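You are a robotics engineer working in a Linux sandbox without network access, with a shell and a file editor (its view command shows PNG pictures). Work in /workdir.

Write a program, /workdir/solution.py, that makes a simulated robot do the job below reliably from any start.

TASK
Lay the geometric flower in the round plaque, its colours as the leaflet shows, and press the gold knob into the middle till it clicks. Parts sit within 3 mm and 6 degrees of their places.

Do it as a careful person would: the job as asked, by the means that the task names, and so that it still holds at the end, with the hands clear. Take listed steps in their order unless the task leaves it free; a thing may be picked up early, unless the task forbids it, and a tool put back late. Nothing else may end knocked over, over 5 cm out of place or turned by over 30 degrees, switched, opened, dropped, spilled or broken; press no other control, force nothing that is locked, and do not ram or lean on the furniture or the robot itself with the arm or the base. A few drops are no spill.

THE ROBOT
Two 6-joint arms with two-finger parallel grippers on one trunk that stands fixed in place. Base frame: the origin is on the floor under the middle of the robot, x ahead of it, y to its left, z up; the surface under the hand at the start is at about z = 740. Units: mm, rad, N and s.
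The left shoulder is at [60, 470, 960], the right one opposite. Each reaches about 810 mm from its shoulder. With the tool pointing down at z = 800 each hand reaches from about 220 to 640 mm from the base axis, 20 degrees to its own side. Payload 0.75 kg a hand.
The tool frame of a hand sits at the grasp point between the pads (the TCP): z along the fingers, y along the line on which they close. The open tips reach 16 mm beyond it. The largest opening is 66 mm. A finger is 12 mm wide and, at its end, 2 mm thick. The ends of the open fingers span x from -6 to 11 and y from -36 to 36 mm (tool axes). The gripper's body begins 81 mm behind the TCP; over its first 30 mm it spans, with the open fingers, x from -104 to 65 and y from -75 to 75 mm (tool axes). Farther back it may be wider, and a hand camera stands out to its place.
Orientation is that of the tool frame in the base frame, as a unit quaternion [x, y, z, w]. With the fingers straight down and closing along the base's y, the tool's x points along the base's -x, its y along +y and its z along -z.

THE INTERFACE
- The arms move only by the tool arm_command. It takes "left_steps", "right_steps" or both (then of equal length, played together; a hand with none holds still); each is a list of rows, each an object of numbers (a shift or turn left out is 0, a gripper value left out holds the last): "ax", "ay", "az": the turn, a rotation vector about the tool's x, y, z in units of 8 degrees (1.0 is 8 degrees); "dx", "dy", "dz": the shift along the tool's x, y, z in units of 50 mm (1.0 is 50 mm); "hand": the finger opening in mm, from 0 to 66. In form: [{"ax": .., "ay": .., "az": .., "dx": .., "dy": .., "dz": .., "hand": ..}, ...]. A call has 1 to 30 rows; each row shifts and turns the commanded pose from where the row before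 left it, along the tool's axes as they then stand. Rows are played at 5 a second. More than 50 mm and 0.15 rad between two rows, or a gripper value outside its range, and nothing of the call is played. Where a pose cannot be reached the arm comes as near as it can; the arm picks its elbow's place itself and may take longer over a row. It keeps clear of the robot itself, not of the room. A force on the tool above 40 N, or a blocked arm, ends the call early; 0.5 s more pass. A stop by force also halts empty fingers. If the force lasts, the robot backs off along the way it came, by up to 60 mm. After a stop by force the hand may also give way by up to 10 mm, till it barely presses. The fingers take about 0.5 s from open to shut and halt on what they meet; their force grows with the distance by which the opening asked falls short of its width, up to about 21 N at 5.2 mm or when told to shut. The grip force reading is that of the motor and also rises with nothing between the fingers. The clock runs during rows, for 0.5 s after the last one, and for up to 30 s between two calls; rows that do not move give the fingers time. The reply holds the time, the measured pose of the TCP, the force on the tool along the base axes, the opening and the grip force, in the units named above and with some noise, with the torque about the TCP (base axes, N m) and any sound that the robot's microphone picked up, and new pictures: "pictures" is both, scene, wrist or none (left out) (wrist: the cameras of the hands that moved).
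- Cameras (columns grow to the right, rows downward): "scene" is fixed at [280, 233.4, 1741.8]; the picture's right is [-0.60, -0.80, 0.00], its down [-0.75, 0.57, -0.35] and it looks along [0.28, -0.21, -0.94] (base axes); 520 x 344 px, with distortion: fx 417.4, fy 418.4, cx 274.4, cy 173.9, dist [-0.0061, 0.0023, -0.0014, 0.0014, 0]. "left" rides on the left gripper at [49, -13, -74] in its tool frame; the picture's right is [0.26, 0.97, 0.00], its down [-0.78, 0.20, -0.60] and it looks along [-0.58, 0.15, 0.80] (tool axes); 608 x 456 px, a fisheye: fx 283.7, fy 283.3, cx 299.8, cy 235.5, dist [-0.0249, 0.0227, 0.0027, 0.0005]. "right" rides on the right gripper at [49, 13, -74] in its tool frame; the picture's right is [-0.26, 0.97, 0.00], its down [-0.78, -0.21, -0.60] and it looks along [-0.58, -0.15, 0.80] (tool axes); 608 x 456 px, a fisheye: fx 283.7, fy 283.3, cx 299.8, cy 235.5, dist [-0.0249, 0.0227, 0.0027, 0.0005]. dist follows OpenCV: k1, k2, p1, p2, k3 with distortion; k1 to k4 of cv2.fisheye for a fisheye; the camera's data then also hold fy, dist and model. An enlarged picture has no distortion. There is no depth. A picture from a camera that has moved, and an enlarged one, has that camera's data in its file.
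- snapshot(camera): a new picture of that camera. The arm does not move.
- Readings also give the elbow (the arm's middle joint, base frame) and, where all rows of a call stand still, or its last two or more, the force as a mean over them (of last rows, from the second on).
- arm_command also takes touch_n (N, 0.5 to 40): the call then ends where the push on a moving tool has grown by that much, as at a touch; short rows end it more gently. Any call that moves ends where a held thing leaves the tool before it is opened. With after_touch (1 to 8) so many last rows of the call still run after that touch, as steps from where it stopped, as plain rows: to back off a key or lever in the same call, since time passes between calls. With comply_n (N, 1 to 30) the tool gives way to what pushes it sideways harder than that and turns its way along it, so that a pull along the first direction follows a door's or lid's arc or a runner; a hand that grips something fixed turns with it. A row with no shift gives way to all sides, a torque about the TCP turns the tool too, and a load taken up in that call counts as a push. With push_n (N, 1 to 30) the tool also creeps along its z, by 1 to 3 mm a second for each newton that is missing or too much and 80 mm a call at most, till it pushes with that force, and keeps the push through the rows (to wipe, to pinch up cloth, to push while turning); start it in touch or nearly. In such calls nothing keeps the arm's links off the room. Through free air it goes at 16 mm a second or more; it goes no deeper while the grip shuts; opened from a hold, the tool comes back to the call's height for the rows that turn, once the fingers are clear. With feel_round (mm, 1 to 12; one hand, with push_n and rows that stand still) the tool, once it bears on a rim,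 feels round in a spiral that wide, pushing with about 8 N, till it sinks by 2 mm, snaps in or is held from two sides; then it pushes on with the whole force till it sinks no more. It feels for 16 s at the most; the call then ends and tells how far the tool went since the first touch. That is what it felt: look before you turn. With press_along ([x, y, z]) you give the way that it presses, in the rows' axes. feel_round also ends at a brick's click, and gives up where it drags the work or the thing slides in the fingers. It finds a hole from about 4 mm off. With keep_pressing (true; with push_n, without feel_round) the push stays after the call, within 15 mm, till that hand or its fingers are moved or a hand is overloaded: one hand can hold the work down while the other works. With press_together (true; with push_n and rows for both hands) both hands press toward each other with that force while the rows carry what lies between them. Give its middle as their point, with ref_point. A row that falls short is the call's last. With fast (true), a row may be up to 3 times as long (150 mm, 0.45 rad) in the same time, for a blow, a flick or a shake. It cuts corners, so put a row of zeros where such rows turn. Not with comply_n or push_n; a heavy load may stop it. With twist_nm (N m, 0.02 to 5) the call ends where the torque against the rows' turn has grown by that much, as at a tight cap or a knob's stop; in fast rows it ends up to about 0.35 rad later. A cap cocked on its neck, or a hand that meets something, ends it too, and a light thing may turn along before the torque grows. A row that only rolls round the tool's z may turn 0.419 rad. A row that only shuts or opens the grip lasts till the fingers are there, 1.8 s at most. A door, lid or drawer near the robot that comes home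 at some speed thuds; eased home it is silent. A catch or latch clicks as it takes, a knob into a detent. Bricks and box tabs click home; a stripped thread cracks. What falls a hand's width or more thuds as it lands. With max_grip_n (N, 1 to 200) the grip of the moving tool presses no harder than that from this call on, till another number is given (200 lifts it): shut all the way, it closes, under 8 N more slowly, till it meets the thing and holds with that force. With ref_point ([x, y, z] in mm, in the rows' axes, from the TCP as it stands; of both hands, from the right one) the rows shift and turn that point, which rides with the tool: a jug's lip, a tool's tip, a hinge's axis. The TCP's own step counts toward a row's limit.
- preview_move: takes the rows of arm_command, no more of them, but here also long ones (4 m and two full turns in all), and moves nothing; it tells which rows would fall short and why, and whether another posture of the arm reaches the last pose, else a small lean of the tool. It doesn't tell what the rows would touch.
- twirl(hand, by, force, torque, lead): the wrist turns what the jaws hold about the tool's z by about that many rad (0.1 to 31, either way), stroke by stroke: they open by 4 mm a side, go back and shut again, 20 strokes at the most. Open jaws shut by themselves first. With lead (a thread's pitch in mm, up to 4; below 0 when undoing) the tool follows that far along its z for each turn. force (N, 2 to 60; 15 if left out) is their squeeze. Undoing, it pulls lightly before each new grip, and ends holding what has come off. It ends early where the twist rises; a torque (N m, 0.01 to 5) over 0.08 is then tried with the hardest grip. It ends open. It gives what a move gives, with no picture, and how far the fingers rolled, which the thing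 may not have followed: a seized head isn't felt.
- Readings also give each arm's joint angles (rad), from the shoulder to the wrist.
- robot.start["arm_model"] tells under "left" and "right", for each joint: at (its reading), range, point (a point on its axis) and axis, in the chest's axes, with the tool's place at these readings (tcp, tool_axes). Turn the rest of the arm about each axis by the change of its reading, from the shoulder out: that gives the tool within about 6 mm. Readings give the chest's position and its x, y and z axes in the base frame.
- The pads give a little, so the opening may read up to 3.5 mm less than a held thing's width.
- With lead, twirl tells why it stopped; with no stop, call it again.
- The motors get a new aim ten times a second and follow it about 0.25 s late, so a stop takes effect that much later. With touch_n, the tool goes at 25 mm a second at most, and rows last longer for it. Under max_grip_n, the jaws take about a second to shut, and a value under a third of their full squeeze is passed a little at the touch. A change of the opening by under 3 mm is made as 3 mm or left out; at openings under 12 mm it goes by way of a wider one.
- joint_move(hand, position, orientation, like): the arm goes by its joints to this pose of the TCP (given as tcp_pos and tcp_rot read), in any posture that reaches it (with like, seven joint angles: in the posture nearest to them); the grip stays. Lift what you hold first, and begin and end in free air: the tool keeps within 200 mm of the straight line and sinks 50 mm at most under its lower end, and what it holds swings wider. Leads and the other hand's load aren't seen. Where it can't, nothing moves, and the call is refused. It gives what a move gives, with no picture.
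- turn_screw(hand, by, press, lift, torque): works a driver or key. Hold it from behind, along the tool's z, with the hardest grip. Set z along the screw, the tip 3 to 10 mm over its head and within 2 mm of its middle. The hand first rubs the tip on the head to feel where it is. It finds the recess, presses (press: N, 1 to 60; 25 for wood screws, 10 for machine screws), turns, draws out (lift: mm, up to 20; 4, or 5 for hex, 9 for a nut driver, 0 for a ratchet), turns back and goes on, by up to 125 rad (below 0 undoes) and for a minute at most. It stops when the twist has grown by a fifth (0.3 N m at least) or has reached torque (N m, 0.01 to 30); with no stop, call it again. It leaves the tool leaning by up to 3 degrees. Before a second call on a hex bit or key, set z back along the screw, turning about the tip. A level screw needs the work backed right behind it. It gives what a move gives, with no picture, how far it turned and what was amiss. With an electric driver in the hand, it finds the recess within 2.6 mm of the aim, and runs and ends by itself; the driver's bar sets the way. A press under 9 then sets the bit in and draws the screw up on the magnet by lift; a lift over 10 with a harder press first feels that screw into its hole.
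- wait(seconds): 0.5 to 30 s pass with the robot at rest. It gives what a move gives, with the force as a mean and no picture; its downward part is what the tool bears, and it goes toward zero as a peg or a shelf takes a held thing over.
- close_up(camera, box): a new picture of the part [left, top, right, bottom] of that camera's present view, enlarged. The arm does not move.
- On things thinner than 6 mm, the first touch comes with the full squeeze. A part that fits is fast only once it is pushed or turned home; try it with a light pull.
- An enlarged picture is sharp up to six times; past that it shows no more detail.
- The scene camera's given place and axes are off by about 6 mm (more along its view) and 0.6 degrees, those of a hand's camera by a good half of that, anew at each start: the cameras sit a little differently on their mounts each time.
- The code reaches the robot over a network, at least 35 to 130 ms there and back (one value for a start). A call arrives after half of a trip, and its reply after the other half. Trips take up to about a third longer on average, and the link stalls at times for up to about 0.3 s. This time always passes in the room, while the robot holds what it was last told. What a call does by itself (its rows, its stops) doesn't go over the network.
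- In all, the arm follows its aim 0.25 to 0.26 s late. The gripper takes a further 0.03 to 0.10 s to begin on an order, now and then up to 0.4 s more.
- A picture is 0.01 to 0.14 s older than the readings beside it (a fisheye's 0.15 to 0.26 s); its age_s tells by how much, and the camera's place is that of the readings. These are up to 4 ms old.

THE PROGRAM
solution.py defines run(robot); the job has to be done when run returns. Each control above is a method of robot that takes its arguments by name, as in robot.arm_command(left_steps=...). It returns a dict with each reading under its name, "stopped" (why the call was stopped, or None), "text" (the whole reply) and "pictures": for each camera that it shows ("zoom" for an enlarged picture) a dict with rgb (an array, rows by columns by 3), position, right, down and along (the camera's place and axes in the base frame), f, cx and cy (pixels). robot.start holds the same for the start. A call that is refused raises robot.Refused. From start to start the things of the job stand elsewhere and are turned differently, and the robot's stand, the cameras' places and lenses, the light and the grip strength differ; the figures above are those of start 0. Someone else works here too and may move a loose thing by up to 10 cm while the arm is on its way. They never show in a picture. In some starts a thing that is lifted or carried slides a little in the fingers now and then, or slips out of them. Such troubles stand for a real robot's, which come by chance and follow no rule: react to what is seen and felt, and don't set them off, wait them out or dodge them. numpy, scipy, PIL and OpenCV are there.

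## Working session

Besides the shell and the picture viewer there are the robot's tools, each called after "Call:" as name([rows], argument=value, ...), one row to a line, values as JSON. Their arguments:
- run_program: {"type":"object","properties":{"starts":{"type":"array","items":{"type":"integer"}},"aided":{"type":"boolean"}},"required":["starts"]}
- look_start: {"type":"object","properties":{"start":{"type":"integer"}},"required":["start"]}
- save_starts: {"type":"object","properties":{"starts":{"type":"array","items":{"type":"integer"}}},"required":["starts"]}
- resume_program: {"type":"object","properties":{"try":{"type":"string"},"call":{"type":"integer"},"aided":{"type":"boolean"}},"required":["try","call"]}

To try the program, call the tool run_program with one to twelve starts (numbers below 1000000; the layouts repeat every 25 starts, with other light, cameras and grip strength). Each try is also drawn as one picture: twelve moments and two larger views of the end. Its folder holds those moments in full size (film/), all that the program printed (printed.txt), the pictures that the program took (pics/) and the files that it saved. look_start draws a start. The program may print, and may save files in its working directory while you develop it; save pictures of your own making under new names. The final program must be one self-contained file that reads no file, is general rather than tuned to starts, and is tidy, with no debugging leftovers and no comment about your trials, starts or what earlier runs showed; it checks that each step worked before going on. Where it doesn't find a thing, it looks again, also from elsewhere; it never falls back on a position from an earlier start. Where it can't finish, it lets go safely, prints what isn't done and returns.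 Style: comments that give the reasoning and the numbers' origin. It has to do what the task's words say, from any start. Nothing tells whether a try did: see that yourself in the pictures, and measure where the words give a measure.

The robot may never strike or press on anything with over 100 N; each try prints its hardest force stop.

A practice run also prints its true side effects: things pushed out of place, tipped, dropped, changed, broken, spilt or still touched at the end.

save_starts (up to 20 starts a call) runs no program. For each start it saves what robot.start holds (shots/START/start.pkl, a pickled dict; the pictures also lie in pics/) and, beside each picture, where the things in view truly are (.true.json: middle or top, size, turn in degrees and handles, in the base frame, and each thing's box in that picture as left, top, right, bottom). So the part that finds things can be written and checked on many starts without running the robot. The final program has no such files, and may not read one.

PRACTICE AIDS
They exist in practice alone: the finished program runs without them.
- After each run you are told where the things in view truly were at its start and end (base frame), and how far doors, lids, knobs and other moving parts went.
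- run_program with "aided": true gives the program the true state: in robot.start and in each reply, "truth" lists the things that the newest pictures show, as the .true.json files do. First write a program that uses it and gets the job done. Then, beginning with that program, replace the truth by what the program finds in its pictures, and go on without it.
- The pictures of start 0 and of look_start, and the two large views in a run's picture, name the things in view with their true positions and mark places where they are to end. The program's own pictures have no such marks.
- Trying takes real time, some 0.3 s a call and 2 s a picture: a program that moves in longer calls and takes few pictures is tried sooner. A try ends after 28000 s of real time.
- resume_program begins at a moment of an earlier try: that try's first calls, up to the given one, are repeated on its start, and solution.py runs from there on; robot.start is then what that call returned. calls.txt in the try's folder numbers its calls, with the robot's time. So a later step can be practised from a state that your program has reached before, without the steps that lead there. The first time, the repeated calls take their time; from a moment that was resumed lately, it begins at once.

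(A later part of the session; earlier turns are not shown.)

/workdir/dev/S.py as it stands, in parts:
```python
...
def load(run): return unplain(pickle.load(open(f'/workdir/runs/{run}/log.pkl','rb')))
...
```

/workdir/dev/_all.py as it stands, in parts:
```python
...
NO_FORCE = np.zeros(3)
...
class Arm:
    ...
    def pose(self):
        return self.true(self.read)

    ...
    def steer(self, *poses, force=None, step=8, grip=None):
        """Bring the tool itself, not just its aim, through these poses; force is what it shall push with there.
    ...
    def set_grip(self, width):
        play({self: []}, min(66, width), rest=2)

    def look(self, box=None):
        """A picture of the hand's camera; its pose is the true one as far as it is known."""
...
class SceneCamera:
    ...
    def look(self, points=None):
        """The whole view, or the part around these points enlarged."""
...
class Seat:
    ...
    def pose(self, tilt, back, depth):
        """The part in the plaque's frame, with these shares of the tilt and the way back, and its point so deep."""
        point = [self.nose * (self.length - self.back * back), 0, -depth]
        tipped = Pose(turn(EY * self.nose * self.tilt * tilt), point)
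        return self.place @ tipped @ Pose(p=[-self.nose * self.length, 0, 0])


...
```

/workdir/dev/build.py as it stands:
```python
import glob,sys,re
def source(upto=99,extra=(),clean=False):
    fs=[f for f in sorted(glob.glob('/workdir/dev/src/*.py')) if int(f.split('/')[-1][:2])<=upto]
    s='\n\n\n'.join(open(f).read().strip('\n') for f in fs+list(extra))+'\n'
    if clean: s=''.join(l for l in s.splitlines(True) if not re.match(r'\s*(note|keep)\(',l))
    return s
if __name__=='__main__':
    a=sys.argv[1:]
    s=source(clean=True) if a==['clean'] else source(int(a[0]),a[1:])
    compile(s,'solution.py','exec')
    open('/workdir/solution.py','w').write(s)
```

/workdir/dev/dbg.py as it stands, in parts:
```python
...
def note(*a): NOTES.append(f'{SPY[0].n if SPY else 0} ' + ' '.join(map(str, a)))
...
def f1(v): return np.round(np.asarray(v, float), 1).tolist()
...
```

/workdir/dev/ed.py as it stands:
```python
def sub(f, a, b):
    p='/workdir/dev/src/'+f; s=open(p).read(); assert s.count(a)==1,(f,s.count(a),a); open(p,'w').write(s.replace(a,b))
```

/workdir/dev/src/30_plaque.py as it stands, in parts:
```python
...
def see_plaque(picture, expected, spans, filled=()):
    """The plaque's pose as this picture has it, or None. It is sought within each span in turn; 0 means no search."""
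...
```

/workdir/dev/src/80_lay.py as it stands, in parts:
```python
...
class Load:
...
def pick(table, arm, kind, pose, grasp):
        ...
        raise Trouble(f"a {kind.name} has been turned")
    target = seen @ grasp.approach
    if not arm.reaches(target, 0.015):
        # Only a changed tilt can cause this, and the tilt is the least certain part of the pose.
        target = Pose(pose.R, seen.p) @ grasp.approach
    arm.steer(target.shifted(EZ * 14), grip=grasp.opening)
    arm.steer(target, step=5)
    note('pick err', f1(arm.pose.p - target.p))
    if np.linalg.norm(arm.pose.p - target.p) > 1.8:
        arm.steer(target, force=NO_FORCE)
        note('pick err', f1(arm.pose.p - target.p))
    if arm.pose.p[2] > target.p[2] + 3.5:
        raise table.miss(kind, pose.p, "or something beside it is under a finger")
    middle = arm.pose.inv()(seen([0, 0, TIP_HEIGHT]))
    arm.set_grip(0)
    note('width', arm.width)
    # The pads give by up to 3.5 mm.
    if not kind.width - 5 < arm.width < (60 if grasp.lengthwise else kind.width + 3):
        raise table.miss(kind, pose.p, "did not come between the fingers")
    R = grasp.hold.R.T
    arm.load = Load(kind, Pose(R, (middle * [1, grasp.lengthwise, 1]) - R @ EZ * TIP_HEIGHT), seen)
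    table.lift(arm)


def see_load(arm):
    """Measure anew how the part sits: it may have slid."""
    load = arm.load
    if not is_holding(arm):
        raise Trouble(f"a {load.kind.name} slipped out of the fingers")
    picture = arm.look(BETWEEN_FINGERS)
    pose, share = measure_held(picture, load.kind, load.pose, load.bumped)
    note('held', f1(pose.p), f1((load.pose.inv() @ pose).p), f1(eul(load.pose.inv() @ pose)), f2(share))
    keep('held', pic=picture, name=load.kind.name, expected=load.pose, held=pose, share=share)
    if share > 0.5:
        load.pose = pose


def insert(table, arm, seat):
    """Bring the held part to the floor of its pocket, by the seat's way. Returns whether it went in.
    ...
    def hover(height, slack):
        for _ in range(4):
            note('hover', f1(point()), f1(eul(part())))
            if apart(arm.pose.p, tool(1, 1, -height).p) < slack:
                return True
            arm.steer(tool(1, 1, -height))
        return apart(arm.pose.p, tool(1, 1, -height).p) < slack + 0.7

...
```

```bash
cd /workdir/dev; cat src/40_parts.py
```

```text
# ---------------------------------------------------------------- The parts

PART_HEIGHT, BEVEL = 16.6, 0.25
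FREE = 1e3  # the spread of something that is not known


class Kind:
    """A sort of part: an upright prism with its origin in the middle of its bottom, between its flats.

    It looks the same after a turn by 2 pi / turns. sunk is what shows of it above its pocket.
    """

    def __init__(self, name, colour, outline, turns, height=PART_HEIGHT):
        self.name, self.colour, self.outline, self.turns, self.height = name, colour, outline, turns, height
        self.top = lifted(grown(outline, -BEVEL), height)
        self.round = turns > 2
        self.width = np.ptp(outline[:, 1])
        self.normals = edge_normals(outline)
        if height == PART_HEIGHT:
            self.sunk = type(self)(name, colour, outline, turns, height - POCKET_DEPTH)

    def silhouette(self, eye):
        """Corners of its outline as seen from a point, both in its own frame."""
        facing = ((eye[:2] - self.outline) * self.normals).sum(1) > 0
        corners = []
        for k, (bottom, top) in enumerate(zip(lifted(self.outline), self.top)):
            corners.append(bottom if facing[k - 1] else top)
            if facing[k] != facing[k - 1]:
                corners.append(bottom if facing[k] else top)
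        return np.array(corners)

    def edges(self, eye):
        """Points on the edges that show from there, and their directions."""
        corners = self.silhouette(eye)
        sides = zip(corners, np.roll(corners, -1, 0))
        return np.array([(p, unit(b - a)) for a, b in sides for p in along_edge(a, b, 1.5, 1.0)]).transpose(1, 0, 2)


class Knob(Kind):
    """A cylinder with a dome, which is the cap of a ball."""

    DOME, BALL = 4.4, 23.7
    RING = lifted(regular(1.0, 48))

    def edges(self, eye):
        """Its wall mirrors what is around it and hardly shows. The dome's rim shows all round, and tells the tilt."""
        centre = EZ * (self.height + self.DOME - self.BALL)
        ahead, up = self.RING @ eye, eye[2] - centre[2]
        # Seen from low down, the dome hides its far rim.
        horizon = np.arctan2(ahead, up) + np.arccos(np.minimum(1, self.BALL / np.hypot(ahead, up)))
        slope = np.minimum(horizon, math.asin((self.width / 2 - BEVEL) / self.BALL))[:, None]
        rim = centre + self.BALL * (self.RING * np.sin(slope) + EZ * np.cos(slope))
        foot = self.RING[(ahead > (self.width + np.linalg.norm(eye[:2])) / 2) & (self.height == PART_HEIGHT)]
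        return (np.vstack([rim, self.width / 2 * foot]),
                np.vstack([unit(np.roll(rim, -1, 0) - np.roll(rim, 1, 0)), np.cross(EZ, foot)]))


# A petal is half a millimetre smaller all round than its pocket.
SLIM, WIDE = grown(SLIM_POCKET, -0.5), grown(WIDE_POCKET, -0.5)
YELLOW = Kind("yellow petal", "yellow", SLIM, 2)
TEAL = Kind("teal petal", "teal", SLIM, 2)
BLUE = Kind("blue petal", "blue", WIDE, 1)
GREEN = Kind("green petal", "green", WIDE, 1)
KNOB = Knob("gold knob", "yellow", regular(14.05, 32, math.pi / 32), 32)
PETALS = (YELLOW, TEAL, BLUE, GREEN)
KINDS = PETALS + (KNOB,)
SAME_PLACE = SLIM[:, 1].max() * 2 - 1  # two parts cannot lie nearer to each other than a slim petal is wide


def colour_margin(rgb, white, colour):
    """How far each pixel lies inside a part's range of colour (below 0: outside).

    Ratios of channels don't change with shade. The bounds run between the parts and the nearest
    other things: wood and olive tiles for yellow, the grey-blue table, the pale green tiles.
    """
    r, g, b = np.moveaxis(np.log(rgb / white + 0.04), -1, 0)
    red, blue = r - g, b - g
    bounds = {"yellow": (-blue - 0.75, 3 * red),
              "teal": (-red - 0.38, 2 * (0.22 - blue), 3 * (blue + 0.17)),
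              "blue": (-red - 0.3, 1.5 * (blue - 0.25)),
              "green": (2 * (-red - 0.06), 2 * (-blue - 0.12), -g - 0.3)}[colour]
    return np.minimum.reduce(bounds).astype(np.float32)


def colour_contrast(rgb, colour):
    """A measure that drops where one passes from such a part to anything around it."""
    weights = {"yellow": (1, 0, -1), "teal": (-1, 1, 0), "blue": (-1, 0, 1), "green": (-1.9, 1.6, -0.2)}[colour]
    return np.log(rgb + 5) @ np.float32(weights)


def colour_mask(view, white, colour):
    mask = (colour_margin(cv2.GaussianBlur(view.rgb, (0, 0), 0.7), white, colour) > 0).astype(np.uint8)
    return cv2.morphologyEx(cv2.morphologyEx(mask, cv2.MORPH_CLOSE, np.ones((3, 3))), cv2.MORPH_OPEN, np.ones((3, 3)))


def match_part(view, mask, kind, eye):
    """Best place for a part's silhouette on a mask of its colour: score (1 is a full match), pixel, yaw, drawing."""
    matches = []
    size = int(110 / view.pitch) | 1
    for yaw in np.arange(0, 2 * math.pi / kind.turns, 0.2):
        part = Pose.flat(0, 0, -kind.height / 2, yaw)
        corners = part(kind.silhouette(part.inv()(eye)))
        flat = eye[:2] + (corners[:, :2] - eye[:2]) * eye[2] / (eye[2] - corners[:, 2:])
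        drawn = np.zeros((size, size), np.uint8)
        flat -= 0.7 * view.pitch * unit(flat)  # a polygon is drawn with its edge's pixels
        cv2.fillConvexPoly(drawn, np.int32(16 * (flat / view.pitch + size // 2)), 1, 8, 4)
        # Colour just outside counts against a match, or the small knob would fit inside any yellow petal.
        rim = cv2.dilate(drawn, np.ones((7, 7), np.uint8)) - drawn
        weights = (drawn / drawn.sum() - 0.7 * rim / rim.sum()).astype(np.float32)
        _, score, _, place = cv2.minMaxLoc(cv2.matchTemplate(np.pad(mask, size // 2), weights, cv2.TM_CCORR))
        matches.append((score, place, yaw, drawn))
    return max(matches, key=lambda match: match[0])


def spot_parts(picture, colour, xs, ys, support, pitch=1.2):
    """Rough poses of the parts of one colour in an area: a list of (kind, pose, score)."""
    z = support + 9
    view = TopView(picture, picture.pose.inv() @ Pose.flat(0, 0, z), xs, ys, pitch)
    count, labels, boxes, middles = cv2.connectedComponentsWithStats(colour_mask(view, picture.white, colour))
    found = []
    for k in range(1, count):
        left, top, width, height, _ = boxes[k]
        blob = np.pad(labels[top:top + height, left:left + width] == k, 8).astype(np.float32)
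        eye = picture.pose.p - np.r_[view.place(*middles[k]), z]
        # A part covers 600 to 2000 square mm. Those that touch in the picture are taken off their blob one by one.
        while 350 < blob.sum() * pitch ** 2 < 9000:
            matches = [(*match_part(view, blob, kind, eye), kind) for kind in KINDS if kind.colour == colour]
            score, (column, row), yaw, drawn, kind = max(matches, key=lambda match: match[0])
            if score < 0.45:
                break
            x, y = view.place(left - 8 + column, top - 8 + row)
            found.append((kind, Pose.flat(x, y, z - kind.height / 2, yaw), score))
            half = len(drawn) // 2
            cover = np.zeros(np.add(blob.shape, 2 * half), np.uint8)
            cover[row:row + len(drawn), column:column + len(drawn)] = cv2.dilate(drawn, np.ones((5, 5), np.uint8))
            blob *= 1 - cover[half:-half, half:-half]
    return found


def find_patch(pictures, colour, point, known):
    """The patch of a colour nearest to a point that is none of the known parts: (middle, yaw, width), or None.

    What two pictures from different sides both show in a level plane is a thing's cross-section there.
    """
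    plane = Pose.flat(*point)
    views = [TopView(picture, picture.pose.inv() @ plane, (-70, 70), (-70, 70), 1.0) for picture in pictures]
    mask = np.minimum.reduce([colour_mask(view, picture.white, colour) for view, picture in zip(views, pictures)])
    for kind, pose in known:
        outline = plane.inv()(pose(lifted(grown(kind.outline, 3))))[:, :2]
        cv2.fillConvexPoly(mask, np.int32(outline - views[0].corner), 0)
    contours, _ = cv2.findContours(mask, cv2.RETR_EXTERNAL, cv2.CHAIN_APPROX_SIMPLE)
    patches = [cv2.minAreaRect(contour) for contour in contours if cv2.contourArea(contour) > 220]
    if not patches:
        return None
    middle, (length, width), degrees = min(patches, key=lambda patch: np.linalg.norm(views[0].place(*patch[0])))
    return point + np.r_[views[0].place(*middle), 0], math.radians(degrees + 90 * (width > length)), min(length, width)


def near(expected, frame, spreads):
    """Prior for solve_pose: a pose is near the expected one, within these spreads of shift and turn
    along the axes of a frame. Edge points count as good to 0.3 mm, as their errors go together."""
    jac = 0.3 / np.array(spreads, float)[:, None] * np.kron(np.eye(2), frame.T)

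    def rows(pose):
        return jac, jac @ np.r_[expected.p - pose.p, turn_vector(expected.R @ pose.R.T)]
    return rows


def fit_part(picture, kind, pose, reaches, prior):
    """Pose of a part in the camera's frame from its edges, and the share of them that agrees."""
    rgb = picture.rgb.astype(np.float32)
    pixel = np.linalg.norm(pose.p) / picture.focal[0]
    pitch, pad, gap = max(0.1, pixel / 3), 8, 2 if kind.round else 3
    inner, outer = slice(pad - gap, -pad - gap), slice(pad + gap, -pad + gap)
    miss = good = None
    for reach in reaches:
        eye = pose.inv().p
        points, tangents = kind.edges(eye)
        outward = unit(np.cross(tangents, eye - points))
        count = math.ceil(max(reach, 1.5 * pixel) / pitch) + pad
        steps = pitch * np.arange(-count, count + 1)
        # The mean over a millimetre of edge takes out most of the grain.
        strip = sum(picture.sample(rgb, pose((points + shift * tangents)[:, None] + outward[:, None] * steps[:, None]))
                    for shift in (0, -0.5, 0.5))
        strip = cv2.GaussianBlur(strip / 3, (9, 1), 1.3)
        contrast = colour_contrast(strip, kind.colour)
        drop = contrast[:, inner] - contrast[:, outer]
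        # A logarithm moves a blurred edge to its dark side; the plain change of colour does not.
        change = np.linalg.norm(strip[:, inner] - strip[:, outer], axis=2)
        # Just inside the edge the colour has to be the part's, or nearly so: its walls lie in shade.
        own = colour_margin(strip[:, :-2 * pad], picture.white, kind.colour) + 0.3 + 0.05 * kind.round
        response = np.maximum(drop, 0) * change ** (1 if reach < 3 else 0.3) * np.clip(own / 0.3, 0, 1) ** 2
        if kind.round and reach < 3:
            response, drop = change, np.ones_like(drop)  # the near rim has gold on both sides
        offset, _, k = peak_offsets(response, steps[pad:-pad])
        rows = np.arange(len(k))
        in_picture = strip[rows, k + 2 * pad - 1].sum(1) > 0
        good = in_picture & (k == response.argmax(1))
        good &= (own[rows, k] > 0) & (drop[rows, k] > 0.17) & (change[rows, k] > 3)
        if good.sum() < 12:
            return pose, 0.0
        seen = picture.pixels(pose(points + outward * offset[:, None]))
        slack = 0.15 + 0.5 * max(reach, pixel)
        pose, miss = solve_pose(picture, pose, points, tangents, seen, good * 1.0, slack, prior)
    return pose, float((good & (abs(miss) < max(0.3, 0.7 * pixel))).mean())


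def fit_plainly(picture, kind, pose, likely, possible, margin=0.07):
    """Fit under the likely prior, unless the wider one agrees better by a margin.

    A silhouette tells a petal's tilt only to about 3 degrees, so a known tilt is better kept.
    """
    fits = [fit_part(picture, kind, pose, (3, 2.5, 1.5, 1, 0.7, 0.5), prior) for prior in (likely, possible)]
    note('   fits', [(f1((fits[0][0].inv() @ p).p), f1(eul(fits[0][0].inv() @ p)), f2(s)) for p, s in fits][1], f2(fits[0][1]))
    return fits[fits[1][1] > fits[0][1] + margin]


def search_knob(picture, kind, start, leans, pitch=0.35):
    """Try these leans of the knob at several distances and all shifts within 8 mm; the best poses come first."""
    middle = start(EZ * kind.height)
    facing = Pose(swing(EZ, unit(middle)), middle)
    view = TopView(picture, facing, (-45, 45), (-45, 45), pitch)
    soft = cv2.GaussianBlur(view.rgb, (0, 0), 1.2)
    down, right = np.gradient(np.sqrt(soft + 4), axis=(0, 1))  # the root makes the grain the same in light and shade
    xx, xy, yy = ((a * b).sum(2).ravel() for a, b in ((right, right), (right, down), (down, down)))
    gold = cv2.blur(np.clip(colour_margin(soft, picture.white, kind.colour) / 0.3 + 1, 0, 1), (40, 40)).ravel()
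    steps = np.arange(-23, 24)
    shifts = np.stack(np.meshgrid(steps, steps), -1).reshape(-1, 2)

    def pixels(points):
        points = points @ facing.R
        return (points[:, :2] / points[:, 2:] * np.linalg.norm(middle) - view.corner) / pitch

    def under(uv):
        stride = np.array([1, soft.shape[1]])
        return (np.int32(np.round(uv)) @ stride)[:, None] + shifts @ stride

    found = []
    for lean, scale in itertools.product(leans, (0.92, 0.96, 1, 1.04)):
        pose = Pose(turn(lean) @ start.R, scale * middle) @ Pose(p=-EZ * kind.height)
        points, tangents = kind.edges(pose.inv().p)
        uv = pixels(pose(points))
        tx, ty = unit(pixels(pose(points + 0.1 * tangents)) - uv).T[:, :, None]
        a, b, c = (products[under(uv)] for products in (xx, xy, yy))
        across = np.maximum(a * ty * ty - 2 * b * tx * ty + c * tx * tx, 0)
        # A faint edge counts nearly as much as a strong one, so long as it runs the right way.
        edge = np.maximum(np.sqrt(across) - 2 * np.sqrt(np.maximum(a + c - across, 0)), 0)
        scores = (edge / (edge + 0.035)).mean(0) * gold[under(pixels(middle[None]))[0]]
        found.append((scores.max(), pose.shifted(facing.R[:, :2] @ shifts[scores.argmax()] * pitch * scale)))
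    return [pose for _, pose in sorted(found, key=lambda f: -f[0])]


def fit_knob(picture, kind, start, leans, frame, spreads):
    """The best of the likely poses once each is fitted. Seen along its axis, many leans fit: the least is taken."""
    fits = [fit_part(picture, kind, pose, (1.2, 0.9, 0.6, 0.5), near(Pose(pose.R, start.p), frame, spreads))
            for pose in search_knob(picture, kind, start, leans)[:25]]
    return max(fits, key=lambda fit: fit[1] - 0.3 * (start.inv() @ fit[0]).tilt)


def measure_part(picture, kind, rough):
    """A loose part's pose from a rough one, and the share of its edges that agrees.

    A petal is first held level, which keeps the fit on its track, and then let tilt as over a board's edge.
    Half on a 6 mm board, the small knob leans by up to 25 degrees.
    """
    to_camera = picture.pose.inv()
    pose, base = to_camera @ rough, to_camera.R
    if kind.round:
        grid = itertools.product(np.arange(-4, 5) * 0.1, repeat=2)
        leans = [base @ [a, b, 0] for a, b in grid if math.hypot(a, b) < 0.45]
        pose, share = fit_knob(picture, kind, pose, leans, base, (FREE, FREE, 10, 0.2, 0.2, 0.1))
    else:
        pose, _ = fit_part(picture, kind, pose, (7, 5, 3), near(pose, base, (FREE, FREE, 0.4, 0.01, 0.01, FREE)))
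        flat = Pose(base @ turn(EZ * (picture.pose @ pose).yaw), pose.p)
        priors = (near(flat, base, (FREE, FREE, 6, tilt, tilt, FREE)) for tilt in (0.002, 0.2))
        pose, share = fit_plainly(picture, kind, pose, *priors)
    return picture.pose @ pose, share


def measure_held(picture, kind, expected, bumped):
    """A held part's pose in the tool's frame, and the share of its edges that agrees.

    The pads centre it and keep it upright between them; it can still slide and, above all when bumped, pitch.
    """
    tool = picture.pose.inv() @ picture.tool
    start = tool @ expected
    if kind.round:
        leans = [tool.R[:, 1] * 0.07 * k for k in range(-6, 7)]
        pose, share = fit_knob(picture, kind, start, leans, tool.R, (FREE, 1.5, 10, 0.02, 0.2, 0.1))
    else:
        pose, _ = fit_part(picture, kind, start, (6, 4, 3), near(start, tool.R, (FREE, 0.3, 1, 0.002, 0.005, 0.005)))
        priors = (near(start, tool.R, (FREE, 1.5, 6, 0.002, pitch, 0.05)) for pitch in (0.004, 0.1))
        pose, share = fit_plainly(picture, kind, pose, *priors, margin=-0.04 if bumped else 0.07)
    return tool.inv() @ pose, share


def lies_in(picture, kind, place):
    """Whether the picture shows this kind of part lying level in the pocket with this pose.

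    A part in its pocket is within 0.5 mm and 1.5 degrees. The limits leave room for the fit's own error,
    and are still inside the task's 3 mm and 6 degrees.
    """
    to_camera = picture.pose.inv()
    start = to_camera @ place
    # From afar, a blurred edge passes for a change of distance; that is taken out again along the view.
    loose = 0.7 * (np.linalg.norm(start.p) / 150) ** 2
    prior = near(start, to_camera.R, (FREE, FREE, loose, 0.002, 0.002, 0.1 if kind.round else FREE))
    pose, share = fit_part(picture, kind.sunk, start, (4, 3, 2, 1.2, 0.7, 0.5), prior)
    off, view = start.inv() @ pose, start.inv().p
    aside = np.linalg.norm(off.p - view * off.p[2] / view[2])
    note('seated', kind.name, f1(off.p), f1(eul(off)[2]), f2(share), 'aside', f1(aside))
    keep('seated', pic=picture, name=kind.name, place=place)
    return share > (0.35 if kind.round else 0.55) and aside < 2.5 and (kind.round or abs(off.yaw) < 0.06)
```

```bash
cd /workdir/dev; python3 - <<'E'
import glob,re,collections
W=collections.defaultdict(list)
for f in sorted(glob.glob('/workdir/runs/02[0-4]_start*/notes.txt')):
    name=None
    for l in open(f):
        m=re.search(r' PLAN (\w+ \w+)',l)
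        if m: name=m.group(1); lw='lengthwise True' in l
        if ' held ' in l:
            s=float(l.split()[-1]); W[name].append(s)
            if s<0.62: print(f[-22:-10],name,l.strip())
for k,v in W.items(): print(k,len(v),sorted(v)[:14])
E
grep -n -E "TROUBLE|PLAN|PUT|ASKEW|LAY|width" ../runs/024_start2/notes.txt | cut -c1-150 | tail -32; sed -n 1,147p src/75_slide.py
```

```text
/020_start10 gold knob 486 held [1.2, 1.0, 33.0] [4.2, 1.0, -3.2] [1.4, 0.0, -4.9] 0.56
/020_start10 gold knob 500 held [1.6, 1.2, 31.3] [-2.5, -0.1, 3.1] [0.1, -0.0, -0.9] 0.48
/020_start10 gold knob 545 held [-0.8, 0.0, 26.8] [0.9, 0.0, -1.1] [0.0, -0.0, 1.2] 0.58
/020_start10 gold knob 567 held [-4.9, 1.5, 31.7] [1.3, 0.1, -1.1] [-0.0, -0.0, -1.5] 0.48
103:154 PLAN yellow petal pocket 0 direct True lengthwise False [0.0, 0.0] cost 0.0 opening 41.0
107:160 width 23.9
125:178 PLAN yellow petal pocket 2 direct True lengthwise False [0.0, 0.14] cost 0.5 opening 41.0
136:186 width 24.0
155:205 PLAN teal petal pocket 5 direct True lengthwise False [0.0, 0.0] cost 0.0 opening 41.0
159:211 width 23.9
177:229 PLAN teal petal pocket 3 direct True lengthwise False [0.0, 0.0] cost 0.0 opening 41.0
181:235 width 23.9
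206:254 PLAN teal petal pocket 1 direct True lengthwise False [0.0, 0.49] cost 0.8 opening 41.0
217:262 width 24.1
245:287 PLAN blue petal pocket 8 direct True lengthwise False [0.0, 0.0] cost 0.5 opening 51.9
250:290 TROUBLE a blue petal is not where it was seen 
261:303 PLAN blue petal pocket 8 direct True lengthwise False [0.0, 0.0] cost 0.5 opening 51.9
265:309 width 34.9
291:330 PLAN blue petal pocket 10 direct True lengthwise False [0.0, 0.56] cost 1.8 opening 51.9
302:338 width 34.8
322:359 PLAN blue petal pocket 6 direct False lengthwise False [0.0, 0.49] cost 3.9 opening 51.9
327:367 width 34.9
328:368 PUT DOWN [380.0, -220.0, 740.0]
332:376 PLAN blue petal pocket 6 direct True lengthwise False [0.0, -0.56] cost 0.9 opening 51.9
336:382 width 34.9
338:384 TROUBLE stopped in row 18 (right hand): the held thing left the tool; the commanded pose is now the measured one 
357:394 PLAN blue petal pocket 6 direct True lengthwise False [0.0, -0.56] cost 1.6 opening 44.9
367:400 width 34.9
385:418 PLAN green petal pocket 9 direct True lengthwise False [3.14, 0.0] cost 1.0 opening 51.9
390:425 width 34.9
410:445 PLAN green petal pocket 7 direct True lengthwise False [0.0, -0.56] cost 0.9 opening 51.9
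414:452 width 34.9
434:472 PLAN green petal pocket 11 direct True lengthwise False [0.0, -0.56] cost 0.9 opening 51.9
438:478 width 34.9
471:508 PLAN gold knob pocket 12 direct True lengthwise False [0.0, -0.21] cost 0.1 opening 44.0
474:514 width 26.4
# ---------------------------------------------------------------- Moving the plaque

def segment_distances(points, a, b):
    s = np.clip((points - a) @ (b - a) / ((b - a) @ (b - a) + 1e-9), 0, 1)
    return np.linalg.norm(points - a - s[:, None] * (b - a), axis=1)


def arm_for(table, kind):
    """The arm on whose side most loose parts of a kind lie."""
    return table.left if sum(pose.p[1] for other, pose in table.loose if other is kind) > 0 else table.right


def working_place(table):
    """Where the plaque should lie for the arms to reach all pockets, with a free way there.

    At x = 362 the hands that work at its near rim just keep clear of the robot's stand.
    """
    obstacles = np.vstack([table.wood] + [pose(lifted(kind.outline))[:, :2] for kind, pose in table.loose])
    rings = [(arm_for(table, kind), WIDE_RING if kind.turns == 1 else SLIM_RING + 20) for kind in KINDS]

    def cost(goal):
        gap = segment_distances(obstacles, table.plaque.p[:2], goal).min(initial=999) - PLAQUE_RADIUS
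        return max(apart(goal, arm.shoulder) + ring for arm, ring in rings) + 2 * max(0, 14 - gap)

    goal = min((np.array([x, y], float) for x in range(362, 400, 6) for y in range(-60, 70, 5)), key=cost)
    return Pose.flat(*goal, PLAQUE_Z, table.plaque.yaw)


def pushing_pose(arm, tips, drawing):
    """For drawing, the hands turn their narrow camera sides to each other; for pushing, the cameras face the plaque."""
    return arm.tips_at(tips, arm.sign * (1.1 if drawing else 0.1), 0.06)


def set_fingers(table, spots, drawing):
    """Lower each hand's closed fingertips at its spot in the plaque's frame.

    For drawing they go onto a pocket's floor, for pushing half way down the rim.
    """
    plaque = table.plaque
    for arm, spot in zip(table.arms, spots):
        table.unpark(arm)
        table.travel(arm, pushing_pose(arm, plaque(spot) + EZ * 50, drawing), grip=66)
    for arm, spot in zip(table.arms, spots):
        arm.steer(pushing_pose(arm, plaque(spot) + EZ * 28, drawing))
        seen = table.see_plaque(arm.look())
        if apart(seen.p, plaque.p) > 20:
            raise Trouble("the plaque has been moved")
        top = pushing_pose(arm, seen(spot), drawing)
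        arm.steer(top.shifted(EZ * 16), grip=0)
        if drawing:
            arm.steer(top.shifted(-EZ * POCKET_DEPTH), force=-3 * EZ, step=5)
        else:
            arm.steer(top.shifted(-EZ * PLAQUE_HEIGHT / 2), force=NO_FORCE, step=5)
        note('fingers', f1(arm.pose.p - top.p), f1(arm.lag), f1(math.degrees(math.pi - arm.pose.tilt)))
        if arm.pose.p[2] > top.p[2] - POCKET_DEPTH / 2:
            raise Trouble("the fingers came down on the plaque's top")


def slide(table, goal, drawing):
    """Move the plaque to a goal with both hands' fingertips, against its friction of about 15 N.

    One arm alone is too soft across its plane for that; two brace each other. They still trail by
    centimetres, so each stroke adds what is missing. It ends early if a finger rides up or an arm is held back.
    """
    arms = table.arms

    def tips():
        return np.array([arm.pose(FINGERTIP) for arm in arms])

    starts = tips()
    ways = (goal @ table.plaque.inv())(starts) - starts
    ways += 10 * unit(ways)  # the room between the fingers and what they push on
    # Pushing runs along the arms' stiff planes, where long strokes would drive the force up to the robot's stop.
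    stroke = 25 if drawing else 11
    length = np.linalg.norm(ways, axis=1).max()
    leans = [pushing_pose(arm, start, drawing).R for arm, start in zip(arms, starts)]
    for count in range(int(1.7 * length / stroke) + 6):
        now = tips()
        done, risen = ((now - starts) * ways).sum() / (ways * ways).sum() * length, (now - starts)[:, 2]
        forces = np.array([arm.force for arm in arms])
        note('slide', f1(done), f1(now), [(f1(a.lag), f1(a.force)) for a in arms])
        if done > length - 3 or max(np.linalg.norm(arm.lag) for arm in arms) > 62 or risen.max() > 7:
            break
        wanted = starts + ways * min(1, (done + stroke) / length)
        # The plaque fixes the distance between the hands, so they are moved as one rigid body.
        spin = wrap(heading(wanted[0] - wanted[1]) - heading(now[0] - now[1]))
        strokes = (wanted - now).mean(0) + 0.5 * spin * np.cross(EZ, now - now.mean(0))
        if drawing:
            # The first pull lifts the fingers by 2 mm; to press them down any further would only add friction.
            strokes[:, 2] = -1.0 * (count < 2)
        else:
            # The strokes shrink as the force nears the robot's stop at 40 N. An arm that pushes outward also
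            # bears down, which adds to the plaque's friction: the aim rises to keep that near 5 N.
            strokes *= np.clip((36 - np.linalg.norm(forces, axis=1).max()) / 14, 0.3, 1)
            strokes[:, 2] = np.clip(0.25 * (forces[:, 2] - 5) - 0.3 * risen, -1.5, 2)
        moves = {}
        for k, arm in enumerate(arms):
            lean = pushing_pose(arm, wanted[k], drawing).R
            change, leans[k] = turn_vector(lean @ leans[k].T), lean
            moves[arm] = [Pose(turn(s * change) @ arm.aim.R, arm.aim(FINGERTIP) + s * strokes[k]) @ Pose(p=-FINGERTIP)
                          for s in (1 / 3, 2 / 3, 1)]
        play(moves, rest=2)
    # The load is taken off before the fingers rise, or they would spring forward.
    play({arm: arm.route(arm.aim, arm.read.shifted(-3 * unit(way)), 15) for arm, way in zip(arms, ways)}, rest=2)
    play({arm: [arm.aim.shifted(EZ * z) for z in (15, 30, 45, 60)] for arm in arms})
    table.stale = True


def draw_in(table):
    """Draw the plaque to its working place by two empty outer pockets. True once it is there, or as near as it gets."""
    plaque = table.plaque
    if not table.drawn:
        table.home, table.goal = plaque, working_place(table)
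    travel = table.goal.p - plaque.p
    spots = [POCKETS[k][1]([8, 0, 0]) for k in range(6, 12) if k not in table.seated]
    pairs = [(a, b) for a in spots for b in spots if (plaque(a) - plaque(b))[1] > 150]  # a hand is 150 mm wide
    note('DRAW', f1(plaque.p), f1(math.degrees(plaque.yaw)), 'goal', f1(table.goal.p), f1(math.degrees(table.goal.yaw)))
    # Each further draw gains less, so the goal widens.
    there = np.linalg.norm(travel) < 15 + 10 * table.drawn and abs(wrap(plaque.yaw - table.goal.yaw)) < 0.3
    if there or not pairs or table.draws >= 6:
        return True
    table.draws += 1

    def cost(pair):
        """The arms pull best side by side and at about 530 mm from their shoulders."""
        points = plaque(pair) + travel / 2
        return sum(abs(apart(p, arm.shoulder) - 530) for p, arm in zip(points, table.arms)) + 0.3 * np.ptp(points[:, 0])

    set_fingers(table, min(pairs, key=cost), drawing=True)
    table.drawn += 1
    slide(table, table.goal, drawing=True)
    return False


def push_back(table):
    """Push the plaque back to where it was found. True once it is there, well within the task's 5 cm."""
    if table.home is None or apart(table.home.p, table.plaque.p) < 35:
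        return True
    travel = table.home.p - table.plaque.p
    note('BACK', f1(table.plaque.p), f1(math.degrees(table.plaque.yaw)), 'home', f1(table.home.p), f1(math.degrees(table.home.yaw)))
    if abs(heading(travel)) > 1.2:
        raise Trouble("the plaque lies beside or beyond its place, where the hands cannot push it from")
    # At 50 degrees to each side the fingers cradle the disc, and each arm pushes along its stiff plane.
    behind = math.pi + np.clip(0.6 * heading(travel), -0.3, 0.3) - table.plaque.yaw
    set_fingers(table, [(PLAQUE_RADIUS + 14) * level(behind + side) for side in (-0.87, 0.87)], drawing=False)
    slide(table, table.plaque.shifted(travel), drawing=False)
    return FalseTraceback (most recent call last):
  File "<stdin>", line 9, in <module>
ValueError: could not convert string to float: 'one'
```

```bash
cd /workdir/dev; grep -E -B12 -A16 " width (35\.[3-9]|36\.[0-9]|24\.[2-9])" ../runs/02[0-4]_start*/notes.txt | grep -E "PLAN| width | held \[| level |PUT|TROUBLE|^--" | sed 's/..\/runs\///; s/\/notes.txt//' | cut -c1-150; sed -n 336,358p ../runs/024_start2/notes.txt | cut -c1-200
```

```text
020_start10-94 PLAN yellow petal pocket 4 direct True lengthwise False [0.0, 0.0] cost 0.0 opening 41.0
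020_start10:100 width 24.2
020_start10-103 held [0.2, -0.1, 22.9] [-0.3, -0.1, 1.7] [0.0, 2.1, -0.9] 0.83
020_start10-106 held [0.3, -0.2, 22.7] [-0.1, -0.1, 0.2] [0.0, 0.0, 0.2] 0.76
020_start10-112 level [0.8, -0.3, -5.2] [-0.2, -0.1, -0.2] [-3.2, 4.2, 5.6]
--
020_start10-304 width 54.5
020_start10-305 PUT DOWN [405.0, -245.0, 740.0]
020_start10-313 PLAN blue petal pocket 6 direct True lengthwise False [0.0, -0.42] cost 1.2 opening 53.7
020_start10:319 width 35.4
020_start10-322 held [1.9, -0.2, 24.8] [1.2, -0.2, 0.8] [2.6, 0.2, -5.9] 0.78
020_start10-325 held [2.0, -0.2, 24.9] [-0.0, -0.1, -0.1] [-0.0, 0.1, -0.1] 0.75
020_start10-333 held [1.9, -0.3, 25.0] [0.1, -0.0, -0.1] [-0.1, 0.1, 0.1] 0.75
--
020_start3-807 TROUBLE stopped in row 4 (left hand): the held thing left the tool; the commanded pose is now the measured one
020_start3-833 PLAN yellow petal pocket 2 direct True lengthwise False [0.0, -0.07] cost 1.5 opening 41.0
020_start3:841 width 24.5
020_start3-844 held [0.2, 0.6, 24.7] [0.4, 0.6, -0.5] [0.2, 0.0, -2.9] 0.51
020_start3-847 held [0.4, 0.6, 24.5] [-0.2, -0.0, 0.2] [0.0, 0.0, -0.0] 0.53
020_start3-854 level [1.0, 0.7, -6.3] [0.2, 0.0, -0.6] [2.4, -4.5, 1.2]
--
020_start8-413 level [-1.1, -0.9, -6.8] [0.1, -0.0, 0.2] [-3.2, -3.2, 4.9]
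020_start8-420 PLAN green petal pocket 9 direct True lengthwise False [3.14, -0.28] cost 0.3 opening 51.9
020_start8:427 width 35.3
020_start8-430 held [-1.2, 0.5, 23.5] [1.2, -0.5, 0.8] [0.1, -0.1, -0.3] 0.95
020_start8-433 held [-1.0, 0.9, 22.4] [-0.1, -0.4, 1.1] [-0.3, 0.1, 1.2] 0.92
020_start8-441 level [-1.0, 0.1, -4.9] [0.0, 0.2, -0.1] [2.5, 2.4, 2.6]
--
022_start3-251 PLAN blue petal pocket 6 direct True lengthwise False [0.0, -0.28] cost 0.2 opening 51.9
022_start3:257 width 35.5
022_start3-260 held [-0.6, -0.3, 26.2] [3.0, -0.3, -0.9] [0.0, 0.2, 0.0] 0.88
022_start3-263 held [-0.6, -0.3, 26.2] [-0.0, -0.0, 0.0] [0.0, 0.1, -0.1] 0.88
022_start3-271 level [0.9, 0.5, -7.2] [0.1, 0.1, 0.1] [-2.7, -3.7, 6.9]
--
022_start3-444 PLAN green petal pocket 9 direct True lengthwise False [3.14, 0.0] cost 0.7 opening 53.7
022_start3:450 width 36.5
022_start3-453 held [-2.9, -0.4, 23.7] [-4.0, 0.4, 0.1] [0.0, -0.1, 0.5] 0.86
022_start3-457 held [-2.5, -0.2, 23.3] [0.4, -0.2, 0.4] [0.0, -0.1, -0.3] 0.87
022_start3-462 level [-0.7, -0.5, -6.6] [-0.0, -0.5, 0.1] [2.8, 4.8, -1.0]
--
022_start4-144 PLAN yellow petal pocket 2 direct True lengthwise False [0.0, 0.28] cost 0.2 opening 41.0
022_start4:151 width 24.2
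022_start4-154 held [-4.6, 0.3, 25.8] [1.0, 0.3, -1.7] [-0.1, -0.0, -0.3] 0.65
022_start4-157 held [-4.6, 0.3, 25.8] [-0.0, 0.0, -0.1] [0.0, -0.0, 0.1] 0.67
022_start4-162 level [-0.1, 0.8, -7.2] [0.1, -0.1, -0.2] [-3.0, 5.0, 2.4]
--
022_start9-321 level [-0.3, -0.4, -6.5] [0.1, -0.2, -0.1] [3.9, 3.6, 0.9]
022_start9-328 PLAN blue petal pocket 8 direct True lengthwise False [3.14, 0.07] cost 1.7 opening 51.9
022_start9:335 width 35.7
022_start9-338 held [0.5, -0.4, 22.4] [-0.1, 0.4, 1.4] [0.2, -0.1, 3.1] 0.64
022_start9-341 held [0.9, -0.4, 21.9] [0.4, 0.0, 0.4] [-0.0, -0.9, 0.1] 0.76
022_start9-348 level [0.0, -0.6, -3.1] [0.1, -0.3, 0.6] [1.4, 4.7, 2.2]
022_start9-351 held [2.0, -0.2, 22.2] [1.0, -0.3, -0.4] [-0.3, -5.4, -0.1] 0.74
--
022_start9-366 PLAN blue petal pocket 6 direct True lengthwise False [0.0, -0.42] cost 1.5 opening 53.7
022_start9:374 width 36.7
022_start9-377 held [3.8, 0.2, 18.5] [-2.0, 0.2, 3.5] [-3.0, 0.1, 6.8] 0.51
022_start9-380 held [3.9, 0.4, 18.3] [-0.2, 0.2, 0.2] [-0.2, -0.0, 0.5] 0.51
--
024_start1-340 PLAN green petal pocket 11 direct True lengthwise False [0.0, -0.14] cost 0.7 opening 53.7
024_start1:346 width 36.3
024_start1-349 held [2.4, -0.3, 24.3] [0.8, -0.3, -0.3] [1.3, 0.2, -9.1] 0.76
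024_start1-353 held [2.5, -0.3, 24.2] [-0.1, -0.0, 0.1] [-0.0, 0.1, 0.0] 0.75
024_start1-360 level [-0.3, 0.7, -6.5] [0.2, 0.3, -1.2] [-2.9, -4.8, 5.0]
--
024_start11-367 PLAN blue petal pocket 10 direct True lengthwise False [0.0, 0.0] cost 0.0 opening 51.9
024_start11:373 width 35.5
024_start11-376 held [-0.8, 0.7, 26.8] [1.3, 0.7, -3.7] [0.0, 0.0, 0.9] 0.64
024_start11-379 held [-0.7, 0.9, 26.6] [-0.1, 0.1, 0.2] [0.0, -0.0, 0.3] 0.63
024_start11-385 level [-2.0, 0.4, -4.1] [0.0, 0.2, 0.1] [3.2, 2.9, 2.1]
024_start11-390 TROUBLE a blue petal does not lie in its pocket 
--
024_start11-489 PLAN green petal pocket 9 direct False lengthwise False [0.0, 0.7] cost 5.6 opening 53.7
024_start11:495 width 36.3
024_start11-496 PUT DOWN [405.0, -345.0, 740.0]
024_start11-504 PLAN green petal pocket 9 direct True lengthwise False [3.14, 0.0] cost 0.0 opening 51.9
024_start11-510 width 34.9
024_start11-513 held [-1.0, 0.3, 25.2] [-1.2, -0.3, 0.1] [0.0, -0.0, -0.2] 0.87
024_start11-517 held [-1.0, 0.4, 25.1] [0.0, -0.0, 0.1] [0.0, -0.0, -0.1] 0.87
--
024_start12-277 PLAN blue petal pocket 10 direct True lengthwise False [0.0, -0.42] cost 2.3 opening 51.9
024_start12:284 width 36.2
024_start12-287 held [2.9, -0.5, 24.9] [1.3, -0.5, -0.8] [0.1, 0.0, -0.1] 0.67
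024_start12-291 held [0.5, 0.4, 28.3] [3.5, 1.0, -2.2] [0.1, -0.0, -0.3] 0.67
024_start12-299 held [3.7, -0.2, 23.8] [-4.7, -0.7, 2.8] [-0.2, 3.0, 0.4] 0.71
382 width 34.9
384 STOPPED stopped in row 18 (right hand): the held thing left the tool; the commanded pose is now the measured one
384 TROUBLE stopped in row 18 (right hand): the held thing left the tool; the commanded pose is now the measured one 
387 scene plaque 609 [363.6, 43.8, 762.6] [-0.0, 0.0, 26.7]
387 seated yellow petal [-0.9, 2.8, 13.4] 0.1 0.94 aside 0.3
387 seated teal petal [2.3, 2.5, 16.9] -1.2 0.95 aside 0.0
387 seated yellow petal [2.4, -1.0, 11.4] 0.8 0.98 aside 0.4
387 seated teal petal [0.3, 0.3, -1.6] 0.6 0.99 aside 0.4
387 seated yellow petal [-3.0, -2.3, 14.8] -1.3 0.93 aside 0.2
387 seated teal petal [-3.8, 1.2, 15.5] 0.6 0.94 aside 0.1
387 seated blue petal [1.8, -4.8, 27.4] -0.0 0.97 aside 0.4
387 seated blue petal [-3.4, -0.5, 9.8] -0.4 0.98 aside 0.5
391 DRAW [363.6, 43.7, 762.0] 26.7 goal [362.0, 45.0, 762.0] 27.1
394    fits ([-0.3, 0.1, 0.2], [1.1, 1.6, 0.5], 0.87) 0.86
394 find blue petal [412.8, 116.8, 759.8] [0.0, 0.0, 42.5] 0.86
394    fits ([-0.3, 0.1, 0.2], [1.1, 1.6, 0.5], 0.87) 0.86
394 find blue petal [412.8, 116.8, 759.8] [0.0, 0.0, 42.5] 0.86
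394    fits ([-0.3, 0.1, 0.2], [1.1, 1.6, 0.5], 0.87) 0.86
394 find blue petal [412.8, 116.8, 759.8] [0.0, 0.0, 42.5] 0.86
394    fits ([-0.3, 0.1, 0.2], [1.1, 1.6, 0.5], 0.87) 0.86
394 find blue petal [412.8, 116.8, 759.8] [0.0, 0.0, 42.5] 0.86
394 PLAN blue petal pocket 6 direct True lengthwise False [0.0, -0.56] cost 1.6 opening 44.9
397    fits ([-0.8, 0.2, 0.6], [0.3, 1.6, -0.0], 0.88) 0.86
```

```bash
cd /workdir/dev; python3 - <<'E'
from ed import sub
sub('80_lay.py','''    if np.linalg.norm(arm.pose.p - target.p) > 1.8:
        arm.steer(target, force=NO_FORCE)
        note('pick err', f1(arm.pose.p - target.p))
''','''    for slack in (1.8, 2.5, 3.0):
        if np.linalg.norm(arm.pose.p - target.p) > slack:
            arm.steer(target, force=NO_FORCE)
            note('pick err', f1(arm.pose.p - target.p))
''')
sub('80_lay.py','''    note('width', arm.width)
    # The pads give by up to 3.5 mm.
''','''    note('width', arm.width)
    if arm.width > kind.width and not grasp.lengthwise:
        # Friction holds a part that is caught by two corners. Let go for a moment, it turns further.
        arm.set_grip(arm.width + 5)
        arm.set_grip(0)
        note('regrip', arm.width)
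    # The pads give by up to 3.5 mm.
''')
sub('80_lay.py','''    """Measure anew how the part sits: it may have slid."""''','''    """Measure anew how the part sits, as it may have slid. False if it does not sit square between the pads."""''')
sub('80_lay.py','''        load.pose = pose

''','''        load.pose = pose
    return share > 0.42

''')
sub('80_lay.py','''    see_load(arm)
    plaque = table.see_plaque(arm.look())
    # The laid''','''    square = see_load(arm)
    plaque = table.see_plaque(arm.look())
    # The laid''')
sub('80_lay.py','''    see_load(arm)
    plaque = table.see_plaque(arm.look())
    if not hover(4, 1.3):''','''    square |= see_load(arm)
    plaque = table.see_plaque(arm.look())
    if not (square and hover(4, 1.3)):''')
E
python3 build.py 99 dbg.py; cat dbg.py; grep -n "" ../runs/024_start11/calls.txt | sed -n 322,338p | cut -c1-140
```

```text
import pickle
LOG = []; NOTES = []; SPY = []
BUDGET = 1400
class Budget(BaseException): pass
def note(*a): NOTES.append(f'{SPY[0].n if SPY else 0} ' + ' '.join(map(str, a)))
class Spy:
    def __init__(s, robot):
        SPY[:] = [s]; s.r = robot; s.start = robot.start; s.Refused = robot.Refused; s.n = 0; s.t = 0; s.truth = robot.start.get('truth')
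    def __getattr__(s, name):
        f = getattr(s.r, name)
        def g(**kw):
            if s.n > BUDGET: raise Budget()
            r = f(**kw); s.n += 1; s.t = r.get('time_s', s.t)
            if s.n == 1: note('KEYS', [k for k in r if not k.startswith(('left', 'right'))])
            if r.get('truth'): s.truth = r['truth']
            if r.get('stopped'): print('   STOPPED', s.n, r['stopped'][:70]); note('STOPPED', r['stopped'])
            odd = [l for l in r['text'].split('\n') if not l.startswith(('left_', 'right_', 'time_s', 'chest', 'left joints', 'right joints', 'stopped', 'taken', 'stops so far', 'force stops so far')) and 'it has an f' not in l and l.strip()]
            if odd and name != 'preview_move': note('TEXT', odd, [k for k in r if not k.startswith(('left', 'right'))])
            return r
        return g
def f1(v): return np.round(np.asarray(v, float), 1).tolist()
def f2(v): return np.round(np.asarray(v, float), 2).tolist()
def eul(P): return np.degrees(Rotation.from_matrix(P.R).as_euler('xyz'))
def plain(v):
    if isinstance(v, Pose): return ('Pose', v.R, v.p)
    if isinstance(v, Picture): return ('Picture', {k: plain(x) for k, x in v.__dict__.items() if k in ('rgb','pose','focal','middle','fisheye','dist','read','tool','white')})
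    if isinstance(v, (list, tuple)): return [plain(x) for x in v]
    if isinstance(v, dict): return {k: plain(x) for k, x in v.items()}
    return v
def keep(tag, **kw): LOG.append(dict(tag=tag, n=SPY[0].n if SPY else 0, **plain(kw)))
def dump(): pickle.dump(LOG, open('log.pkl', 'wb')); open('notes.txt', 'w').write('\n'.join(NOTES) + '\n')
_run = run
def run(robot):
    try: _run(Spy(robot))
    finally: print('calls', SPY[0].n, 't', SPY[0].t); dump()
322:322 528.7 s snapshot
323:323 528.9 s close_up
324:324 529.3 s close_up
325:325 529.8 s close_up
326:326 532.1 s arm_command
327:327 535.2 s arm_command
328:328 535.4 s snapshot
329:329 537.7 s arm_command
330:330 542.3 s arm_command
331:331 544.0 s arm_command
332:332 544.1 s snapshot
333:333 545.7 s arm_command
334:334 547.4 s arm_command
335:335 548.8 s arm_command
336:336 550.9 s arm_command
337:337 557.6 s arm_command
338:338 558.9 s arm_command
```

```bash
cd /workdir; cat > solution.py <<'E'
def run(robot):
    s = robot.start
    side = "left" if s["left_width"] < 60 else "right"
    w = s[side + "_width"]
    print(side, w)
    for k in range(3):
        for g in (w + 5, 0):
            r = robot.arm_command(**{side + "_steps": [{"dx": 0.0, "hand": float(g)}, {"dx": 0.0}]})
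        w = r[side + "_width"]
        print(w)
E
```

```text
(no output)
```

Call:
resume_program(try="024_start11", call=335)

```text
start 11: the program ran to its end; ended at 556 s after 6 calls; force stops 0; side effects: petal is still touched; picture: runs/025_start11/film.png
truly, at the start (base frame, mm): round plaque middle [561.0, -17.0, 751.0], turned -92.0 degrees; yellow petal middle [478.0, 319.0, 754.0], turned 7.0 degrees; teal petal middle [478.0, 255.0, 754.0], turned -5.0 degrees; yellow petal middle [624.0, 295.0, 754.0], turned -179.0 degrees; teal petal middle [386.0, 347.0, 748.0], turned -65.0 degrees; yellow petal middle [519.0, 204.0, 754.0], turned 156.0 degrees; teal petal middle [564.0, 255.0, 754.0], turned 4.0 degrees; blue petal middle [571.0, -349.0, 754.0], turned 90.0 degrees; green petal middle [501.0, -288.0, 754.0], turned -107.0 degrees; blue petal middle [657.0, -242.0, 754.0], turned 113.0 degrees; green petal middle [421.0, -345.0, 752.0], turned 68.0 degrees; blue petal middle [499.0, -369.0, 754.0], turned -90.0 degrees; green petal middle [678.0, -334.0, 752.0], turned 131.0 degrees; gold knob middle [645.0, 205.0, 756.0], turned -97.0 degrees; slim petal board middle [548.0, 255.0, 743.0], turned -90.0 degrees; wide petal board middle [549.0, -266.0, 743.0], turned -91.0 degrees
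truly, at the end (base frame, mm): round plaque middle [363.0, -15.0, 751.0], turned -94.0 degrees; yellow petal middle [359.0, -67.0, 765.0], turned -93.0 degrees; teal petal middle [316.0, -38.0, 765.0], turned 26.0 degrees; yellow petal middle [319.0, 15.0, 764.0], turned 147.0 degrees; teal petal middle [406.0, -43.0, 765.0], turned 147.0 degrees; yellow petal middle [408.0, 8.0, 765.0], turned -153.0 degrees; teal petal middle [366.0, 38.0, 765.0], turned -93.0 degrees; blue petal middle [276.0, -9.0, 765.0], turned 176.0 degrees; green petal middle [502.0, -288.0, 754.0], turned -107.0 degrees; blue petal middle [658.0, -243.0, 755.0], turned 113.0 degrees; green petal middle [421.0, -344.0, 752.0], turned 69.0 degrees; blue petal middle [412.0, 59.0, 765.0], turned 56.0 degrees; green petal middle [678.0, -334.0, 752.0], turned 130.0 degrees; gold knob middle [645.0, 205.0, 756.0], turned -97.0 degrees; wide petal board middle [550.0, -266.0, 743.0], turned -91.0 degrees; flower leaflet middle [815.0, 56.0, 873.0], turned -93.0 degrees
right 38.0
38.2
38.0
38.0
```

```bash
cd /workdir/dev; python3 - <<'E'
from ed import sub
sub('80_lay.py','''    if arm.width > kind.width and not grasp.lengthwise:
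        # Friction holds a part that is caught by two corners. Let go for a moment, it turns further.
        arm.set_grip(arm.width + 5)
        arm.set_grip(0)
        note('regrip', arm.width)
''','')
sub('80_lay.py','''    square = see_load(arm)
    plaque = table.see_plaque(arm.look())
    # The laid''','''    if not see_load(arm):
        return False
    plaque = table.see_plaque(arm.look())
    # The laid''')
sub('80_lay.py','''    square |= see_load(arm)
    plaque = table.see_plaque(arm.look())
    if not (square and hover(4, 1.3)):''','''    see_load(arm)
    plaque = table.see_plaque(arm.look())
    if not hover(4, 1.3):''')
sub('80_lay.py','return share > 0.42','return share > 0.4')
E
python3 build.py 99 dbg.py
```

```text
(no output)
```

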